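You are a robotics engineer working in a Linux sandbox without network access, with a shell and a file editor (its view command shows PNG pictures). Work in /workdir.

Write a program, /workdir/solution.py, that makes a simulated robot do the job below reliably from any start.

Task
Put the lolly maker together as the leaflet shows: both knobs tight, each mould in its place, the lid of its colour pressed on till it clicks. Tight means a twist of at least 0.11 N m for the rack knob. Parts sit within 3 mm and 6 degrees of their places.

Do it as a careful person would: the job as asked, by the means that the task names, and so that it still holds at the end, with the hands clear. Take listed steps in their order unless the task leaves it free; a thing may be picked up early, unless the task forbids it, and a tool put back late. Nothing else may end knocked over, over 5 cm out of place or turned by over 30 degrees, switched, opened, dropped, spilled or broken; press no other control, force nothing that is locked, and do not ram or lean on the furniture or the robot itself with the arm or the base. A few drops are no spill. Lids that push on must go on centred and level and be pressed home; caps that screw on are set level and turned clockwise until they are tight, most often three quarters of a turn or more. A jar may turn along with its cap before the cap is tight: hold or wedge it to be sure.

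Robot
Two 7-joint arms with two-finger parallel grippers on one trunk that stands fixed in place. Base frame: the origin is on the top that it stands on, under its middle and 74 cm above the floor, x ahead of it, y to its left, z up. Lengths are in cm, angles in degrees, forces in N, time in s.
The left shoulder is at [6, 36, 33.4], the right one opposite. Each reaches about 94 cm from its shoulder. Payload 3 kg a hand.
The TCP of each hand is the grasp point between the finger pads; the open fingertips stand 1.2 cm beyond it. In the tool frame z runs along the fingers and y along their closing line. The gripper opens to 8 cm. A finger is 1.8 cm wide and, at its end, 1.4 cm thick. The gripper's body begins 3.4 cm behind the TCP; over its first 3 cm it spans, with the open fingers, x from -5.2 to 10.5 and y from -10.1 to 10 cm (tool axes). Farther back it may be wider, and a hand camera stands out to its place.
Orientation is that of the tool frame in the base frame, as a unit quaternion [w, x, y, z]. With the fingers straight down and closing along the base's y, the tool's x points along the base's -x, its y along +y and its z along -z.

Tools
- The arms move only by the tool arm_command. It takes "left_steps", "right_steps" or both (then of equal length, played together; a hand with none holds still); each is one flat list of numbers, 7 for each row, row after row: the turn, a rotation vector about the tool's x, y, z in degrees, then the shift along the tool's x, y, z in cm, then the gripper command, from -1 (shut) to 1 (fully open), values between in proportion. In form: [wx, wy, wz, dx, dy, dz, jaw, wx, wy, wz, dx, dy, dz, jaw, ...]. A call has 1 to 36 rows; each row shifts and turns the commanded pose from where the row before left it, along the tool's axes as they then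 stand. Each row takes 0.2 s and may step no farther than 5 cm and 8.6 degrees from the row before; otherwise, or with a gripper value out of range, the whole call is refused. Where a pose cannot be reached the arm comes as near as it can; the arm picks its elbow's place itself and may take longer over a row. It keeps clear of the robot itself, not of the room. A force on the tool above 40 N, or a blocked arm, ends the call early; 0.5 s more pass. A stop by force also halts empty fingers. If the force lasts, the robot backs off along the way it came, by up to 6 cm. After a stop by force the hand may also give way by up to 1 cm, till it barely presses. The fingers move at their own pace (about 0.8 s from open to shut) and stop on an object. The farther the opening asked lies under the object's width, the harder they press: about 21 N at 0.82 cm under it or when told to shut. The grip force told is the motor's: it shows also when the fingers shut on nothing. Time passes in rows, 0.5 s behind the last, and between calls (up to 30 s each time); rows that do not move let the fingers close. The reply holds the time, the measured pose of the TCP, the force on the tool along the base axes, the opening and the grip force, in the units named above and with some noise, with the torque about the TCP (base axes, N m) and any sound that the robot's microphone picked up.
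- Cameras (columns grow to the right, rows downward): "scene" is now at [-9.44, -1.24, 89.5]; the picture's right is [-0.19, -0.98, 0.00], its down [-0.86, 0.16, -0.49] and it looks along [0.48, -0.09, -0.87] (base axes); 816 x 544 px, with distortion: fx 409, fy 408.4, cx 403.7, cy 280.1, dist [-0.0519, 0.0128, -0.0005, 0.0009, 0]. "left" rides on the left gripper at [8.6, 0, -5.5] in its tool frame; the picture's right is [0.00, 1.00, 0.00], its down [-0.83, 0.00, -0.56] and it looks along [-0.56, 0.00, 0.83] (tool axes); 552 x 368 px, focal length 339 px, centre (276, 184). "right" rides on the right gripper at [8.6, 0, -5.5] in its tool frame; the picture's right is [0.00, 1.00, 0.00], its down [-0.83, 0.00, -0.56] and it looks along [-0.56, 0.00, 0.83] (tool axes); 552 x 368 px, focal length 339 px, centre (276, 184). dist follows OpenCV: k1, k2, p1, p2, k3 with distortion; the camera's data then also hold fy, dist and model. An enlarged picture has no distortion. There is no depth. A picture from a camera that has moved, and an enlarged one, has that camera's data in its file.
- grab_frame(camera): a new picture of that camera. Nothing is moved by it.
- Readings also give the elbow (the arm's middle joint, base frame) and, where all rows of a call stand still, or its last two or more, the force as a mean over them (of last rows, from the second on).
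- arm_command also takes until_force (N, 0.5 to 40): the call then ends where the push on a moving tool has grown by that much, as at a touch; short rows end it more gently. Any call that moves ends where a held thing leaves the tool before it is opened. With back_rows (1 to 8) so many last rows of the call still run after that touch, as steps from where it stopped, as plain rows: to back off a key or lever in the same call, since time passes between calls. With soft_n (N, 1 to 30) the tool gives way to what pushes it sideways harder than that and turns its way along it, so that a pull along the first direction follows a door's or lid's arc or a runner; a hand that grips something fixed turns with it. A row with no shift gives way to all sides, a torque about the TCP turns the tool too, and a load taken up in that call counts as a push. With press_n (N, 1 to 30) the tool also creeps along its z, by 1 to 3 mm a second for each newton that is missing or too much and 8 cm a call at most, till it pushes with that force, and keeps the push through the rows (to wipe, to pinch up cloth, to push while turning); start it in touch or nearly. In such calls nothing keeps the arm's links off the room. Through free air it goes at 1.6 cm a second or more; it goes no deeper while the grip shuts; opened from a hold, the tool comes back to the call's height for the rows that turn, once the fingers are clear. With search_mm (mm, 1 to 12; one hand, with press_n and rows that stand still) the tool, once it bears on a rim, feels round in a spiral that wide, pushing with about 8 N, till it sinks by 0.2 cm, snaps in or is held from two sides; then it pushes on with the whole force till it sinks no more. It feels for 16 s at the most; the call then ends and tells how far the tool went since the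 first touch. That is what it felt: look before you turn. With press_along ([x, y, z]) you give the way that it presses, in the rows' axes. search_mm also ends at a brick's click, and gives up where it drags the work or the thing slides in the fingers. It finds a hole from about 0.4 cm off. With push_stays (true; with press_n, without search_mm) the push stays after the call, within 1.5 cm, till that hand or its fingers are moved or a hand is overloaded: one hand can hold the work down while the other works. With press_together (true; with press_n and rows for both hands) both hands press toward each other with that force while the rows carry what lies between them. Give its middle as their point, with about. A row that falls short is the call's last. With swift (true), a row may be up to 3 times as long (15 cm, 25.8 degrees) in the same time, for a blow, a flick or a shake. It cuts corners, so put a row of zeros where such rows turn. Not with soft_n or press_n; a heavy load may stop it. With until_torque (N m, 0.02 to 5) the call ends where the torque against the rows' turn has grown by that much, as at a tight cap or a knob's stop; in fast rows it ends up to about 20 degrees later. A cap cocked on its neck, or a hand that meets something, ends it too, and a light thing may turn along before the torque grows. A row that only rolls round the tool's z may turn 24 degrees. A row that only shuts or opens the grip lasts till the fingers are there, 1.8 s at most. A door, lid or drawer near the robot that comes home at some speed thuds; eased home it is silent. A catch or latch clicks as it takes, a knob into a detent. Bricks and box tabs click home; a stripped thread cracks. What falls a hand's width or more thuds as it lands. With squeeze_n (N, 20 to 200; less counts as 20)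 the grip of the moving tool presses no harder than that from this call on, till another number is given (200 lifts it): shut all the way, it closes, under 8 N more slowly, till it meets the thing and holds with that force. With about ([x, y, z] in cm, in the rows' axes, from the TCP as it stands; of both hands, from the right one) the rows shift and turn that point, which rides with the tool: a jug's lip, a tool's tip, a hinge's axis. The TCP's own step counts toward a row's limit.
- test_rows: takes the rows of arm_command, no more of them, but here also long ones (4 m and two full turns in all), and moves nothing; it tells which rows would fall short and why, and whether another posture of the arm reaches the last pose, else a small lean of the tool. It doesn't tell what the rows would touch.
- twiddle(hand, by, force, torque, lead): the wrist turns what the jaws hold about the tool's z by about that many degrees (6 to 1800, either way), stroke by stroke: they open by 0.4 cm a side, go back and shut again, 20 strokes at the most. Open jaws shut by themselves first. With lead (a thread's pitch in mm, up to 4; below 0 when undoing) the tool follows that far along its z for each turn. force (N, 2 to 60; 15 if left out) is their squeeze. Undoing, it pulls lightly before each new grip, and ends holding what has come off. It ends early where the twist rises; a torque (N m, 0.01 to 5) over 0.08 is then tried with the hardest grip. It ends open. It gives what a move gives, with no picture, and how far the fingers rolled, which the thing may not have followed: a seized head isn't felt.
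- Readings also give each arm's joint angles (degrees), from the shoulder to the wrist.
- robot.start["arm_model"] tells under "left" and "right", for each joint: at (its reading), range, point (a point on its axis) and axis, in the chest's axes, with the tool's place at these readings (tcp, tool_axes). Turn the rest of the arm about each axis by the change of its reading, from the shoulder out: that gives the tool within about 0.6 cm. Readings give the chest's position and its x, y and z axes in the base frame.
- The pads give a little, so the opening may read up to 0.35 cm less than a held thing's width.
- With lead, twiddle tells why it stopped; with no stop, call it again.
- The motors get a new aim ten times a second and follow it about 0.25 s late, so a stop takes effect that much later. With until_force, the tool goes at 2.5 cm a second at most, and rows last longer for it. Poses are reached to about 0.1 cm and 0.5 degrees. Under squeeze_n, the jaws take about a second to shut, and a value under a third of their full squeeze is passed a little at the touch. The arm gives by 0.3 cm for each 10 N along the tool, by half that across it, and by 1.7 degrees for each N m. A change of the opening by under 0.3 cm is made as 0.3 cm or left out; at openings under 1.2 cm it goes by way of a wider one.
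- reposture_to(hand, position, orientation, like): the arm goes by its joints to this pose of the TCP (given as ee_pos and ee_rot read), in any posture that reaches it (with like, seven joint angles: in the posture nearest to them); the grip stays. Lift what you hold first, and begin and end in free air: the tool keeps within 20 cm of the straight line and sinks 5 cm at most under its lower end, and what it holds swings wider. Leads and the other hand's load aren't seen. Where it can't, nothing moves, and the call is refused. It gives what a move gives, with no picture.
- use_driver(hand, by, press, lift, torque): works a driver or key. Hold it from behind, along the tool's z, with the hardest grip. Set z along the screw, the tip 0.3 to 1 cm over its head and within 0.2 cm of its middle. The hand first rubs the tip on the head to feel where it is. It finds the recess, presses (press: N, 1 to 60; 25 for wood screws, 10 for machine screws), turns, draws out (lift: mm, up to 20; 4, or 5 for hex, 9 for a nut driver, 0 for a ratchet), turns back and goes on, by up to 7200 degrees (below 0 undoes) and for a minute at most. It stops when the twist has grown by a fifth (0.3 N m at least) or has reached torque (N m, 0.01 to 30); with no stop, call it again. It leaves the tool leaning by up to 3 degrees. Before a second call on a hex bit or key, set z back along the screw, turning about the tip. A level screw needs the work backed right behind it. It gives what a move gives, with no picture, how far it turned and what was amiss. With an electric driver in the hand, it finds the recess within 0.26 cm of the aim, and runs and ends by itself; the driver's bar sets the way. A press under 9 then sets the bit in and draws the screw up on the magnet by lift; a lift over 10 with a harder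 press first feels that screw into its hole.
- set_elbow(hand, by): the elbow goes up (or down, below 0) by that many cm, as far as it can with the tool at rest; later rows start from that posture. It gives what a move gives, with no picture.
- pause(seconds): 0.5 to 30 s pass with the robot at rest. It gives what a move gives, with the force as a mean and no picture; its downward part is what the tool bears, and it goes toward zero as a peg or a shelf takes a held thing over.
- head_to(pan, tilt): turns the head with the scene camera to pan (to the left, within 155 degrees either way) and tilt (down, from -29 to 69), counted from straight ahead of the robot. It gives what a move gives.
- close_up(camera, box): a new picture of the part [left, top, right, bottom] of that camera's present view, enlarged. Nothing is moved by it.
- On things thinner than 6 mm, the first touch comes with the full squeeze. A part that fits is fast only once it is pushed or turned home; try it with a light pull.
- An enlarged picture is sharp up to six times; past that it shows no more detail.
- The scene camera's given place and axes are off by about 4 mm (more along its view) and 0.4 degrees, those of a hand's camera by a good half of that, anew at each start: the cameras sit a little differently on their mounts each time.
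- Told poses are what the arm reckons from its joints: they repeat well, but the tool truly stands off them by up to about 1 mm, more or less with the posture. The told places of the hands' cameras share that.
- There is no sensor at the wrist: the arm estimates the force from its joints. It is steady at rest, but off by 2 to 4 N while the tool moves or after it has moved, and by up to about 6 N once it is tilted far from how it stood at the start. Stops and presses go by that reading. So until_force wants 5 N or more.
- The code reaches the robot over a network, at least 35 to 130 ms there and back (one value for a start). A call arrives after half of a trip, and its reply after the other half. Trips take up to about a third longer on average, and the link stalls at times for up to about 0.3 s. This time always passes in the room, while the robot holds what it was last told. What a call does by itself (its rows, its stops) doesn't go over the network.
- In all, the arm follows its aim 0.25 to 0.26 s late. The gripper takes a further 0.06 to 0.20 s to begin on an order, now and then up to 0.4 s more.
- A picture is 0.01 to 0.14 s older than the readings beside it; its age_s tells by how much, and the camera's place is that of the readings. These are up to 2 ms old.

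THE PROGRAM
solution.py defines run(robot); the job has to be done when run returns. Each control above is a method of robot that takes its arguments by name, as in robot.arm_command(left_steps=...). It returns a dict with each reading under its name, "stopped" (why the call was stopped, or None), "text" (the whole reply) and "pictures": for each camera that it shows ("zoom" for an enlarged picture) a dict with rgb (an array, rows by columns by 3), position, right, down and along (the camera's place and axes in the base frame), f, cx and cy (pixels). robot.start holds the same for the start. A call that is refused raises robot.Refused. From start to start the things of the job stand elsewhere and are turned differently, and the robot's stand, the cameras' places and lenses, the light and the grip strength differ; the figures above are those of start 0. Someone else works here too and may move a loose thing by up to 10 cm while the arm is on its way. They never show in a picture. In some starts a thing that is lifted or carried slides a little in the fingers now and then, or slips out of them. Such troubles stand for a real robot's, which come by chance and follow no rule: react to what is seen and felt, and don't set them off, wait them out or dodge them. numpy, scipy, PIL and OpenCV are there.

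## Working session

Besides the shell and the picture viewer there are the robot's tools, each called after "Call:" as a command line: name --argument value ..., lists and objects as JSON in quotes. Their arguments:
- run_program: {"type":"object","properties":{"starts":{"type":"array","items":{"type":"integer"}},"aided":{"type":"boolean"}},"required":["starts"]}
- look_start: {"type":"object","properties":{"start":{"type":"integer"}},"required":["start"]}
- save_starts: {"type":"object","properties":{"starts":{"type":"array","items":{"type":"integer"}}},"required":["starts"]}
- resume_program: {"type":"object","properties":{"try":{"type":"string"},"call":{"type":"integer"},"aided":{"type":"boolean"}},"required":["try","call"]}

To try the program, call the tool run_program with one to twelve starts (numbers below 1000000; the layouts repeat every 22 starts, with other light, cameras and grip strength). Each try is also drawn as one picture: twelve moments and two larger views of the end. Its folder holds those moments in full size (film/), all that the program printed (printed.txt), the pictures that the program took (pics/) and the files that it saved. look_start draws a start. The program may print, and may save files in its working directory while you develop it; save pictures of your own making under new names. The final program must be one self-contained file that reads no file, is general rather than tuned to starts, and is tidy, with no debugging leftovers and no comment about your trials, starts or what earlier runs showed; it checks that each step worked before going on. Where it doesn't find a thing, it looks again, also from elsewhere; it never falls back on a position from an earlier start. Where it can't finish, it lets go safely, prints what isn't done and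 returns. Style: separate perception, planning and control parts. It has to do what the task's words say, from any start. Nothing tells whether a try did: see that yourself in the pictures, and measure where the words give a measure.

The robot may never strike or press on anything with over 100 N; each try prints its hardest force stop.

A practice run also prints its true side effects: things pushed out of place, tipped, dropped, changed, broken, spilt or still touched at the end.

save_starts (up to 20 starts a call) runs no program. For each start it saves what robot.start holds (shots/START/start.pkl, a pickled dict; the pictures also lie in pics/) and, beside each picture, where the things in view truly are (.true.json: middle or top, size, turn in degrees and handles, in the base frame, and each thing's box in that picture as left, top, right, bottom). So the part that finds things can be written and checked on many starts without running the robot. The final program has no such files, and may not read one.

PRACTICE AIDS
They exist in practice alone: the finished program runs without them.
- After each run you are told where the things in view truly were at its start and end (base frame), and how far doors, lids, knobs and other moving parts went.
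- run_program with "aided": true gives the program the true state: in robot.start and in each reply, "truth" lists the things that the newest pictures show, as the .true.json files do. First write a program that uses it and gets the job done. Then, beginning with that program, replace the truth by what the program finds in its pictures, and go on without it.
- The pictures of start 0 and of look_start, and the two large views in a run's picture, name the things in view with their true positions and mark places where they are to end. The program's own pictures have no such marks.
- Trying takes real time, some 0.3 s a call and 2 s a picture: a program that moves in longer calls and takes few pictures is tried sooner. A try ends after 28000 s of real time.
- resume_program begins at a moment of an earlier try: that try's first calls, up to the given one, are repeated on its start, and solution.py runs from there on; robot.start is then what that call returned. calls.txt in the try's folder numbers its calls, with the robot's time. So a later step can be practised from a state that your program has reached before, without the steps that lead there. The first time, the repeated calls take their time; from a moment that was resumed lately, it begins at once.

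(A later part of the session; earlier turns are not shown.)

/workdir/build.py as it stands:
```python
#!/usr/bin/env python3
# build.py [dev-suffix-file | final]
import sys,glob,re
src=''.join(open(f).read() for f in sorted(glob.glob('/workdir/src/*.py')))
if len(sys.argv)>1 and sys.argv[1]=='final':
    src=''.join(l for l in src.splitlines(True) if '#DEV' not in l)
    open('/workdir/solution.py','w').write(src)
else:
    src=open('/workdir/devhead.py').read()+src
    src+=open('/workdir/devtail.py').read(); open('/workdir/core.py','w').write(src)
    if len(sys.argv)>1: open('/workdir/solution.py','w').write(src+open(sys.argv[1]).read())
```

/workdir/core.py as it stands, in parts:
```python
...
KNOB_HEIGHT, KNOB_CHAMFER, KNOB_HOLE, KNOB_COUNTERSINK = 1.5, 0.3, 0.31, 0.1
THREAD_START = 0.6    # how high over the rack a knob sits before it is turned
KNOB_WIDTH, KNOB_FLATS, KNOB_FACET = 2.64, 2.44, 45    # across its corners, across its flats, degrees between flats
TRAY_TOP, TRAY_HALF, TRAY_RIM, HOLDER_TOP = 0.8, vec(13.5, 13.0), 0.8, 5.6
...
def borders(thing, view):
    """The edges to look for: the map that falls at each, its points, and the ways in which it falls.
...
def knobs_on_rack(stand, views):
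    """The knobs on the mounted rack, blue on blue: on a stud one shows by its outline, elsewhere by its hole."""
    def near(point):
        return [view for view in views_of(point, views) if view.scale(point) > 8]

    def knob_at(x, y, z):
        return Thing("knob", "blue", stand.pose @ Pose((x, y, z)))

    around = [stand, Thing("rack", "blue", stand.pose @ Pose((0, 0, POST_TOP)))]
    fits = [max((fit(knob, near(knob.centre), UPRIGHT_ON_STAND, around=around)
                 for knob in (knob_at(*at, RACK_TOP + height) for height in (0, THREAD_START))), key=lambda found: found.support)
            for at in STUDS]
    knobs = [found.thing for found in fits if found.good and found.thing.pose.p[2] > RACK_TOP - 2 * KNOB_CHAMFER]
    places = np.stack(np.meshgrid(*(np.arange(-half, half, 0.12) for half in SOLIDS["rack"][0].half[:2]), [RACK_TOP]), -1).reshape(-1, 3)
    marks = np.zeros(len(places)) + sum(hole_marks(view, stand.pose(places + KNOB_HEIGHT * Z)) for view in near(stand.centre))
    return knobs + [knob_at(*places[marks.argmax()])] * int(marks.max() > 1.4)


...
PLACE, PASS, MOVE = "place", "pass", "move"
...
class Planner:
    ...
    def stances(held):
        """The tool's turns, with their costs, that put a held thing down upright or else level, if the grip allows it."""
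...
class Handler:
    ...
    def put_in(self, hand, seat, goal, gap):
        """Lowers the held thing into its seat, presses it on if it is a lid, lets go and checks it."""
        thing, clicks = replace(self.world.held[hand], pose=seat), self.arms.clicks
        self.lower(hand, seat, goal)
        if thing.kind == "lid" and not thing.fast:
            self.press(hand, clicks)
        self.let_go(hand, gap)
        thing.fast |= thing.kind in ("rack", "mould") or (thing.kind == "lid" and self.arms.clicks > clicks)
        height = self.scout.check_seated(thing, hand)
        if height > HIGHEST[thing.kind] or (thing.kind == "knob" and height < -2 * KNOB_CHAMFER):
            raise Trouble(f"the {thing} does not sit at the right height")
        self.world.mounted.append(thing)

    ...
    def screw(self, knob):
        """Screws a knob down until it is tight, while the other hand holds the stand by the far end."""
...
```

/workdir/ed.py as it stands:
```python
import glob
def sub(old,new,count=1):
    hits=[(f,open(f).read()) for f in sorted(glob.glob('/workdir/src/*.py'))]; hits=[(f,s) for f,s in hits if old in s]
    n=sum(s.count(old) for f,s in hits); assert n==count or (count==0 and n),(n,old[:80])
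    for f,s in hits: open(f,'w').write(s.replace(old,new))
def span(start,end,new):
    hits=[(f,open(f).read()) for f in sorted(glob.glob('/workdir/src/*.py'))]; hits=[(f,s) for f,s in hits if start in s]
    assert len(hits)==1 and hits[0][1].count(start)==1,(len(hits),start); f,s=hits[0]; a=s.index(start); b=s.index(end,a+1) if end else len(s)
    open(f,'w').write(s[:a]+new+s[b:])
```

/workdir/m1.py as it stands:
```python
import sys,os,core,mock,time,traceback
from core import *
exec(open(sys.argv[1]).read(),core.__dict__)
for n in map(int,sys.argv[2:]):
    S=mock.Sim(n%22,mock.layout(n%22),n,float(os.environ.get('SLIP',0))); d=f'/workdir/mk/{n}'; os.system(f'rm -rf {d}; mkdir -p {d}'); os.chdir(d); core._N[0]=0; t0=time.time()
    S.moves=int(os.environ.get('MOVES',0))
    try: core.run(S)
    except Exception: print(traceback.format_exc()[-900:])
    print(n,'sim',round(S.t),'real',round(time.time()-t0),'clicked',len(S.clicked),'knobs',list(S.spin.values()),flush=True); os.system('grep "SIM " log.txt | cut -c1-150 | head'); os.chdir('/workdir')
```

View /workdir/a.png

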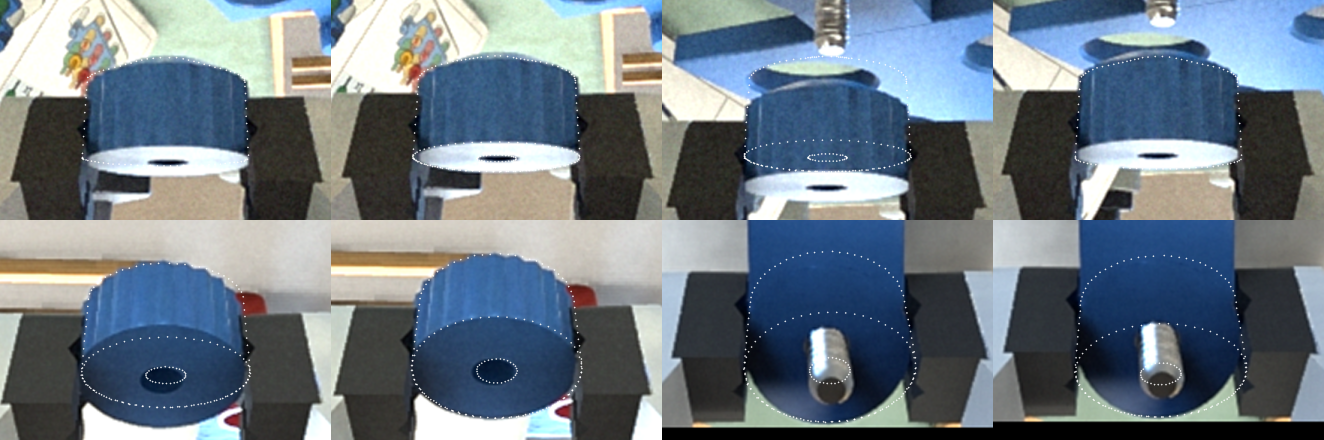

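```bash
cd /workdir && cat > _e.py <<'E'
from ed import *
sub('height < -2 * KNOB_CHAMFER)','height < KNOB_LOWEST)')
sub('RACK_TOP - 2 * KNOB_CHAMFER]','RACK_TOP + KNOB_LOWEST]')
sub('''THREAD_START = 0.6    # how high over the rack a knob sits before it is turned
''','''THREAD_START, KNOB_LOWEST = 0.6, -0.4    # how high over the rack a knob looks before it is turned, and if upside down
''')
E
python _e.py && ./build.py d10.py
timeout 500 python m1.py d10.py 3 2>&1 | tail -8
```

```text
3 sim 820 real 199 clicked 0 knobs [0, 0]
[268] SIM knob settles 70.0 -0.01 [-0.0, -1.0, 0.0]
[336] SIM knob settles 154.12 0.1 [0.0, 0.0, -1.0]
[384] SIM knob settles 80.0 0.08 [1.0, -0.0, 0.0]
[547] SIM knob settles 90.0 0.3 [-0.71, -0.71, 0.0]
[598] SIM knob settles 10.09 0.22 [0.0, 0.0, 1.0]
[711] SIM knob settles 90.06 -0.03 [-1.0, -0.0, 0.0]
[755] SIM knob settles 10.19 0.23 [0.0, 0.0, 1.0]
```

Call:
run_program --starts '[151,187,154,157,160,168]'

```text
start 151: the program ran to its end; ended at 626 s after 369 calls; force stops 0; side effects: none; picture: runs/036_start151/film.png
truly, at the start (base frame, cm): lolly stand middle [49.2, 3.2, 3.0], turned 42.0 degrees; mould rack middle [22.3, -17.3, 2.2], turned 45.0 degrees; red lolly mould middle [28.1, -24.9, 4.1], turned 45.0 degrees; yellow lolly mould middle [18.7, -7.8, 3.3], turned 14.0 degrees; green lolly mould middle [50.5, -21.3, 3.3], turned -124.0 degrees; green lolly mould middle [41.0, -28.1, 3.3], turned -63.0 degrees; red lolly mould middle [26.3, -35.4, 4.1], turned 137.0 degrees; yellow lolly mould middle [49.9, -12.8, 3.3], turned -88.0 degrees; rack knob middle [65.2, 36.5, 0.9], turned -34.0 degrees; rack knob middle [83.0, 23.4, 1.6], turned -174.0 degrees; red lolly lid middle [72.5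, 16.9, 3.1], turned -149.0 degrees; yellow lolly lid middle [56.6, 28.1, 2.3], turned -128.0 degrees; green lolly lid middle [71.2, 32.7, 5.5], turned 46.0 degrees; green lolly lid middle [72.5, 7.7, 3.1], turned -160.0 degrees; red lolly lid middle [65.9, 27.3, 5.5], turned 46.0 degrees; yellow lolly lid middle [76.5, 27.5, 5.5], turned 46.0 degrees
truly, at the end (base frame, cm): lolly stand middle [49.0, 3.5, 3.0], turned 29.0 degrees; mould rack middle [49.1, 3.5, 4.4], turned 28.0 degrees; red lolly mould middle [28.1, -24.9, 4.1], turned 45.0 degrees; yellow lolly mould middle [18.7, -7.8, 3.3], turned 14.0 degrees; green lolly mould middle [50.5, -21.3, 3.3], turned -124.0 degrees; green lolly mould middle [41.0, -28.1, 3.3], turned -63.0 degrees; red lolly mould middle [26.3, -35.4, 4.1], turned 137.0 degrees; yellow lolly mould middle [49.9, -12.8, 3.3], turned -88.0 degrees; rack knob middle [58.5, 8.7, 6.1], turned -115.0 degrees; rack knob middle [39.5, -1.6, 6.1], turned 123.0 degrees; red lolly lid middle [72.5, 16.9, 3.1], turned -149.0 degrees; yellow lolly lid middle [56.6, 28.1, 2.3], turned -128.0 degrees; green lolly lid middle [71.2, 32.7, 5.5], turned 46.0 degrees; green lolly lid middle [72.5, 7.7, 3.1], turned -160.0 degrees; red lolly lid middle [65.9, 27.3, 5.5], turned 46.0 degrees; yellow lolly lid middle [76.5, 27.5, 5.5], turned 46.0 degrees
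The lolly maker is put together.

start 187: the program ran to its end; ended at 921 s after 565 calls; force stops 0; side effects: none; picture: runs/036_start187/film.png
truly, at the start (base frame, cm): lolly stand middle [43.8, 8.2, 3.0], turned 23.0 degrees; mould rack middle [22.3, -17.3, 2.2], turned 45.0 degrees; red lolly mould middle [29.0, -27.9, 4.1], turned -64.0 degrees; yellow lolly mould middle [24.5, -0.9, 3.3], turned 132.0 degrees; green lolly mould middle [18.5, -38.7, 1.5], turned 146.0 degrees; green lolly mould middle [44.3, -15.1, 3.3], turned -140.0 degrees; red lolly mould middle [28.4, -35.9, 4.1], turned -61.0 degrees; yellow lolly mould middle [55.1, -6.4, 3.3], turned -157.0 degrees; rack knob middle [81.3, 10.7, 0.8], turned -131.0 degrees; rack knob middle [69.0, -0.7, 0.8], turned 23.0 degrees; red lolly lid middle [71.4, 22.6, 5.5], turned 45.0 degrees; yellow lolly lid middle [70.3, 13.6, 3.1], turned 114.0 degrees; green lolly lid middle [71.4, 33.2, 5.5], turned 45.0 degrees; green lolly lid middle [78.8, 21.8, 3.1], turned 126.0 degrees; red lolly lid middle [66.1, 27.9, 5.5], turned 45.0 degrees; yellow lolly lid middle [76.7, 27.9, 5.5], turned 45.0 degrees
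truly, at the end (base frame, cm): lolly stand middle [44.0, 7.2, 3.0], turned 19.0 degrees; mould rack middle [43.9, 7.2, 4.4], turned 19.0 degrees; red lolly mould middle [29.0, -27.9, 4.1], turned -64.0 degrees; yellow lolly mould middle [24.5, -0.9, 3.3], turned 132.0 degrees; green lolly mould middle [18.5, -38.7, 1.5], turned 146.0 degrees; green lolly mould middle [44.3, -15.1, 3.3], turned -140.0 degrees; red lolly mould middle [28.4, -35.9, 4.1], turned -61.0 degrees; yellow lolly mould middle [55.1, -6.4, 3.3], turned -157.0 degrees; rack knob middle [33.8, 3.7, 6.1], turned 72.0 degrees; rack knob middle [54.2, 10.8, 6.1], turned 19.0 degrees; red lolly lid middle [71.4, 22.6, 5.5], turned 45.0 degrees; yellow lolly lid middle [70.3, 13.6, 3.1], turned 114.0 degrees; green lolly lid middle [71.4, 33.2, 5.5], turned 45.0 degrees; green lolly lid middle [78.8, 21.8, 3.1], turned 126.0 degrees; red lolly lid middle [66.1, 27.9, 5.5], turned 45.0 degrees; yellow lolly lid middle [76.7, 27.9, 5.5], turned 45.0 degrees
A knob lies on the rack and turns freely, so it is upside down.
The lolly maker is put together.

start 154: the program ran to its end; ended at 639 s after 391 calls; force stops 0; side effects: none; picture: runs/036_start154/film.png
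truly, at the start (base frame, cm): lolly stand middle [46.5, 0.3, 3.0], turned 40.0 degrees; mould rack middle [22.3, -17.3, 2.2], turned 45.0 degrees; red lolly mould middle [28.1, -24.9, 4.1], turned 45.0 degrees; yellow lolly mould middle [47.3, -14.2, 3.3], turned 116.0 degrees; green lolly mould middle [31.0, -35.1, 4.1], turned 155.0 degrees; green lolly mould middle [18.2, -7.6, 3.3], turned -63.0 degrees; red lolly mould middle [29.1, -42.7, 1.5], turned 43.0 degrees; yellow lolly mould middle [55.4, -11.6, 3.3], turned 75.0 degrees; rack knob middle [78.0, 12.1, 1.6], turned 1.0 degrees; rack knob middle [80.3, 17.7, 1.6], turned 35.0 degrees; red lolly lid middle [70.6, 22.2, 5.5], turned 47.0 degrees; yellow lolly lid middle [71.3, 1.1, 2.3], turned 147.0 degrees; green lolly lid middle [70.2, 32.8, 5.5], turned 47.0 degrees; green lolly lid middle [77.0, 33.0, 3.1], turned -106.0 degrees; red lolly lid middle [65.1, 27.3, 5.5], turned 47.0 degrees; yellow lolly lid middle [75.7, 27.7, 5.5], turned 47.0 degrees
truly, at the end (base frame, cm): lolly stand middle [45.5, 2.5, 3.0], turned 28.0 degrees; mould rack middle [45.6, 2.5, 4.4], turned 28.0 degrees; red lolly mould middle [28.1, -24.9, 4.1], turned 45.0 degrees; yellow lolly mould middle [47.3, -14.2, 3.3], turned 116.0 degrees; green lolly mould middle [31.0, -35.1, 4.1], turned 155.0 degrees; green lolly mould middle [18.2, -7.6, 3.3], turned -63.0 degrees; red lolly mould middle [29.1, -42.7, 1.5], turned 43.0 degrees; yellow lolly mould middle [55.4, -11.6, 3.3], turned 75.0 degrees; rack knob middle [55.1, 7.6, 6.1], turned 132.0 degrees; rack knob middle [36.0, -2.6, 6.1], turned -123.0 degrees; red lolly lid middle [70.6, 22.2, 5.5], turned 47.0 degrees; yellow lolly lid middle [71.3, 1.1,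 2.3], turned 147.0 degrees; green lolly lid middle [70.2, 32.8, 5.5], turned 47.0 degrees; green lolly lid middle [77.0, 33.0, 3.1], turned -106.0 degrees; red lolly lid middle [65.1, 27.3, 5.5], turned 47.0 degrees; yellow lolly lid middle [75.7, 27.7, 5.5], turned 47.0 degrees
Trouble with the left knob: the left hand has missed the knob.
Trouble with the right knob: the stand is not where it was.
The lolly maker is put together.

start 157: the program ran to its end; ended at 858 s after 513 calls; force stops 0; side effects: none; picture: runs/036_start157/film.png
truly, at the start (base frame, cm): lolly stand middle [45.2, 4.8, 3.0], turned 57.0 degrees; mould rack middle [21.1, -19.1, 2.2], turned 44.0 degrees; red lolly mould middle [26.8, -26.7, 4.1], turned 44.0 degrees; yellow lolly mould middle [60.6, 2.4, 3.3], turned 13.0 degrees; green lolly mould middle [10.7, -14.1, 3.3], turned 139.0 degrees; green lolly mould middle [22.0, -4.5, 3.3], turned -125.0 degrees; red lolly mould middle [22.3, -36.5, 4.1], turned -171.0 degrees; yellow lolly mould middle [50.6, -15.2, 3.3], turned -46.0 degrees; rack knob middle [87.0, 24.4, 1.6], turned 104.0 degrees; rack knob middle [72.6, 6.1, 1.6], turned -116.0 degrees; red lolly lid middle [71.6, 16.5, 3.1], turned -130.0 degrees; yellow lolly lid middle [66.4, 12.0, 3.1], turned -42.0 degrees; green lolly lid middle [71.8, 32.4, 5.5], turned 42.0 degrees; green lolly lid middle [62.9, 39.3, 2.3], turned 92.0 degrees; red lolly lid middle [66.2, 27.4, 5.5], turned 42.0 degrees; yellow lolly lid middle [81.1, 24.0, 3.1], turned -46.0 degrees
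truly, at the end (base frame, cm): lolly stand middle [46.0, 4.3, 3.0], turned 54.0 degrees; mould rack middle [45.9, 4.4, 4.4], turned 54.0 degrees; red lolly mould middle [26.8, -26.7, 4.1], turned 44.0 degrees; yellow lolly mould middle [60.6, 2.4, 3.3], turned 13.0 degrees; green lolly mould middle [10.7, -14.1, 3.3], turned 139.0 degrees; green lolly mould middle [22.0, -4.5, 3.3], turned -125.0 degrees; red lolly mould middle [22.3, -36.5, 4.1], turned -171.0 degrees; yellow lolly mould middle [50.6, -15.2, 3.3], turned -46.0 degrees; rack knob middle [52.3, 13.1, 6.1], turned -14.0 degrees; rack knob middle [39.6, -4.4, 6.1], turned -63.0 degrees; red lolly lid middle [71.6, 16.5, 3.1], turned -130.0 degrees; yellow lolly lid middle [66.4, 12.0, 3.1], turned -42.0 degrees; green lolly lid middle [71.8, 32.4, 5.5], turned 42.0 degrees; green lolly lid middle [62.9, 39.3, 2.3], turned 92.0 degrees; red lolly lid middle [66.2, 27.4, 5.5], turned 42.0 degrees; yellow lolly lid middle [81.1, 24.0, 3.1], turned -46.0 degrees
Trouble with the left knob: the left hand is stopped on its way in.
Trouble with the left knob: the left hand is stopped on its way in.
Trouble with the right knob: the left hand is stopped on its way in.
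Trouble with the right knob: the left hand is stopped on its way in.
Trouble with the right knob: the left hand is stopped on its way in.
The lolly maker is put together.

start 160: the program did not end by itself; ended at 628 s after 405 calls; force stops 0; side effects: none; picture: runs/036_start160/film.png
truly, at the start (base frame, cm): lolly stand middle [46.5, 1.6, 3.0], turned 56.0 degrees; mould rack middle [22.3, -17.3, 2.2], turned 45.0 degrees; red lolly mould middle [30.2, -22.7, 4.1], turned 170.0 degrees; yellow lolly mould middle [36.8, -25.3, 4.1], turned -129.0 degrees; green lolly mould middle [18.7, -39.8, 3.3], turned 10.0 degrees; green lolly mould middle [52.5, -9.3, 3.3], turned 54.0 degrees; red lolly mould middle [39.0, -31.0, 3.3], turned -134.0 degrees; yellow lolly mould middle [48.6, -16.4, 3.3], turned 70.0 degrees; rack knob middle [86.5, 31.6, 0.8], turned -36.0 degrees; rack knob middle [69.1, -1.4, 0.8], turned 21.0 degrees; red lolly lid middle [74.0, 19.4, 3.1], turned 24.0 degrees; yellow lolly lid middle [81.9, 9.8, 2.3], turned -75.0 degrees; green lolly lid middle [71.4, 33.2, 5.5], turned 45.0 degrees; green lolly lid middle [65.5, 41.7, 2.3], turned 75.0 degrees; red lolly lid middle [66.1, 27.9, 5.5], turned 45.0 degrees; yellow lolly lid middle [76.7, 27.9, 5.5], turned 45.0 degrees
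truly, at the end (base frame, cm): lolly stand middle [46.5, 1.8, 3.0], turned 56.0 degrees; mould rack middle [46.5, 1.8, 4.4], turned 57.0 degrees; red lolly mould middle [30.2, -22.7, 4.1], turned 170.0 degrees; yellow lolly mould middle [36.8, -25.3, 4.1], turned -129.0 degrees; green lolly mould middle [18.7, -39.8, 3.3], turned 10.0 degrees; green lolly mould middle [52.5, -9.3, 3.3], turned 54.0 degrees; red lolly mould middle [39.0, -31.0, 3.3], turned -134.0 degrees; yellow lolly mould middle [48.6, -16.4, 3.3], turned 70.0 degrees; rack knob middle [40.5, -7.2, 6.1], turned -124.0 degrees; red lolly lid middle [74.0, 19.4, 3.1], turned 24.0 degrees; yellow lolly lid middle [81.9, 9.8, 2.3], turned -75.0 degrees; green lolly lid middle [71.4, 33.2, 5.5], turned 45.0 degrees; green lolly lid middle [65.5, 41.7, 2.3], turned 75.0 degrees; red lolly lid middle [66.1, 27.9, 5.5], turned 45.0 degrees; yellow lolly lid middle [76.7, 27.9, 5.5], turned 45.0 degrees; lolly maker leaflet middle [22.7, 21.2, 13.3], turned 38.0 degrees
truly, parts that move: toy piano key C5 slides from 0 (shut) to 8 (open) mm: -0 at the start, -0 to -0 on the way, -0 at the end
Trouble with the right knob: no knob for it is to be found.
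Trouble with the right knob: no knob for it is to be found.

start 168: the program ran to its end; ended at 998 s after 612 calls; force stops 0; side effects: none; picture: runs/036_start168/film.png
truly, at the start (base frame, cm): lolly stand middle [46.5, 5.8, 3.0], turned 33.0 degrees; mould rack middle [22.4, -15.5, 2.2], turned 45.0 degrees; red lolly mould middle [26.6, -28.2, 4.1], turned -48.0 degrees; yellow lolly mould middle [49.7, -10.4, 3.3], turned -156.0 degrees; green lolly mould middle [19.5, -38.8, 1.5], turned 133.0 degrees; green lolly mould middle [42.0, -29.8, 1.5], turned 41.0 degrees; red lolly mould middle [38.6, -32.7, 1.5], turned 71.0 degrees; yellow lolly mould middle [41.7, -17.4, 4.1], turned -104.0 degrees; rack knob middle [66.0, 12.7, 1.6], turned 77.0 degrees; rack knob middle [80.6, 24.2, 1.6], turned 85.0 degrees; red lolly lid middle [74.0, 21.9, 5.4], turned 52.0 degrees; yellow lolly lid middle [78.9, 41.3, 1.8], turned -14.0 degrees; green lolly lid middle [71.4, 33.2, 5.5], turned 45.0 degrees; green lolly lid middle [63.2, 50.0, 2.3], turned 38.0 degrees; red lolly lid middle [66.1, 27.9, 5.5], turned 45.0 degrees; yellow lolly lid middle [76.7, 27.9, 5.5], turned 45.0 degrees
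truly, at the end (base frame, cm): lolly stand middle [45.9, 6.0, 3.0], turned 35.0 degrees; mould rack middle [45.9, 6.0, 4.4], turned 35.0 degrees; red lolly mould middle [26.6, -28.2, 4.1], turned -48.0 degrees; yellow lolly mould middle [49.7, -10.4, 3.3], turned -156.0 degrees; green lolly mould middle [19.5, -38.8, 1.5], turned 133.0 degrees; green lolly mould middle [42.0, -29.8, 1.5], turned 41.0 degrees; red lolly mould middle [38.6, -32.7, 1.5], turned 71.0 degrees; yellow lolly mould middle [41.7, -17.4, 4.1], turned -104.0 degrees; rack knob middle [54.8, 12.1, 6.1], turned 46.0 degrees; rack knob middle [37.0, -0.1, 6.1], turned 155.0 degrees; red lolly lid middle [74.0, 21.9, 5.4], turned 51.0 degrees; yellow lolly lid middle [78.9, 41.3, 1.8], turned -14.0 degrees; green lolly lid middle [71.4, 33.2, 5.5], turned 45.0 degrees; green lolly lid middle [63.2, 50.0, 2.3], turned 38.0 degrees; red lolly lid middle [66.1, 27.9, 5.5], turned 45.0 degrees; yellow lolly lid middle [76.7, 27.9, 5.5], turned 45.0 degrees
Trouble with the right knob: the left hand is stopped on its way in.
Trouble with the right knob: the knob slipped out of the left hand.
A knob lies on the rack and turns freely, so it is upside down.
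The lolly maker is put together.
```

```bash
cd /workdir; ls runs | tail -12; for s in 151 154; do echo == $s; ls runs/036_start$s; wc runs/036_start$s/printed.txt; done; cat lg.sh; cat d10.py; wc src/*
```

```text
035_start130
035_start131
035_start133
035_start134
035_start145
035_start165
036_start151
036_start154
036_start157
036_start160
036_start168
036_start187
== 151
calls.txt
film
film.png
k
log.txt
pics
printed.txt
solution.py
truth.pkl
 1  6 33 runs/036_start151/printed.txt
== 154
calls.txt
film
film.png
k
log.txt
pics
printed.txt
solution.py
truth.pkl
  3  30 156 runs/036_start154/printed.txt
#!/bin/bash
# lg.sh run from to  : log lines between times, without stock/large
awk -v a=$2 -v b=$3 '{t=substr($1,2)+0; if(t>=a&&t<=b)print}' /workdir/$1/log.txt | grep -v " stock \| large " | grep -v "^[^ ]* *[a-z_]* *{.stops so far[^}]*N.}$" | sed 's/-0\.0,/0,/g; s/-0\.0\]/0]/g; s/\.0,/,/g; s/, /,/g; s/   */ /g' | sed -E 's/([0-9]\.[0-9]{2})[0-9]+/\1/g' | sed 's/STOP stopped in row/STOP row/; s/the force on the tool changed by as much as was asked/force/; s/arm_command //' | cut -c1-${4:-170}
_steps0=leaflet_steps
def leaflet_steps(plan): return _steps0(plan)[:3]
_screw0=Handler.screw; _put0=Handler.put_in; _low=[0]; MOST_STROKES=2
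_seated0=Scout.check_seated
def _seated(self,thing,hand): _low[0]=_seated0(self,thing,hand); return _low[0]
Scout.check_seated=_seated
def _screw(self,knob):
    if _low[0]<-.1: _screw0(self,knob)
    else: knob.fast=True
Handler.screw=_screw
_aim0=Handler.aim; _rng=np.random.default_rng(int(__import__('time').time()*1000)%100000)
def _aim(self,hand,seat):
    g=_aim0(self,hand,seat)
    if self.world.held[hand].kind!='knob' or self.arms.pose(hand).p[2]-g.p[2]>2.6: return g
    off=_rng.uniform(.08,.25)*direction(_rng.uniform(0,360)); log("OFFSET",off)
    return g.shifted(off)
Handler.aim=_aim
_press0=Arms.press
def _press(self,hand,force,**o):
    t=self.reply['t']; s=_press0(self,hand,force,**o); log("PRESS",self.reply['t']-t,self.reply['text'][:260].split('t:')[0].replace('\n',' ')); return s
Arms.press=_press
def _tip(job,k):
    w,H=job.world,job.handler
    for n in range(2):
        f=turned_over(k); w.loose[w.loose.index(k)]=f
        r=job.planner.pick(f); log("SABOTAGE",f.centre,f.pose.tilt,r and (r.hand,r.grip.lean,r.cost))
        w.loose[w.loose.index(f)]=k
        job.motion.park(other_hand(r.hand)); H.hover(r)
        if n==0:
            k2=job.scout.confirm(k,r.hand,False); same=angle_between(k.pose.axis,k2.pose.axis)<5 and norm(k.centre-k2.centre)<.25; k=k2
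            if same: break
    H.take(f,r); w.loose.remove(k); H.withdraw(r.hand); t=H.set_down(r.hand); job.survey([t.centre])
    return min((o for o in w.loose if o.kind=='knob'),key=lambda o:norm(o.centre-t.centre))
_fetch0=Job.fetch; _done=[]
def _fetch(self,step):
    if step.kind=='knob' and not _done:
        _done.append(1)
        ks=lambda:[o for o in self.world.loose if o.kind=='knob' and o.pose.tilt<30]
        a,b=sorted(ks(),key=lambda o:norm(o.centre)); _tip(self,_tip(self,a))
        _tip(self,min((o for o in self.world.loose if o.kind=='knob'),key=lambda o:norm(o.centre-b.centre)))
        log("SABOTAGE DONE")
    _fetch0(self,step)
Job.fetch=_fetch
_run0=run
def run(robot): _done.clear(); _run0(robot)
   218    834   6925 src/00_base.py
    73    410   3179 src/05_things.py
   323   1888  15397 src/10_views.py
   456   3210  25488 src/12_search.py
    41    215   1778 src/15_world.py
   257   1808  14329 src/20_kin.py
   340   2575  20211 src/25_grips.py
   123    644   5994 src/30_control.py
    55    287   2617 src/32_motion.py
    41    232   1986 src/35_eyes.py
   283   1729  16394 src/40_scout.py
   362   1983  18712 src/45_handler.py
   192    848   8419 src/50_job.py
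  2764  16663 141429 total
```

```bash
cd /workdir; for s in 151 154; do echo == $s; grep -v "^ *$" runs/036_start$s/printed.txt | cut -c1-200 | head -150; done
```

```text
== 151
The lolly maker is put together.
== 154
Trouble with the left knob: the left hand has missed the knob.
Trouble with the right knob: the stand is not where it was.
The lolly maker is put together.
```

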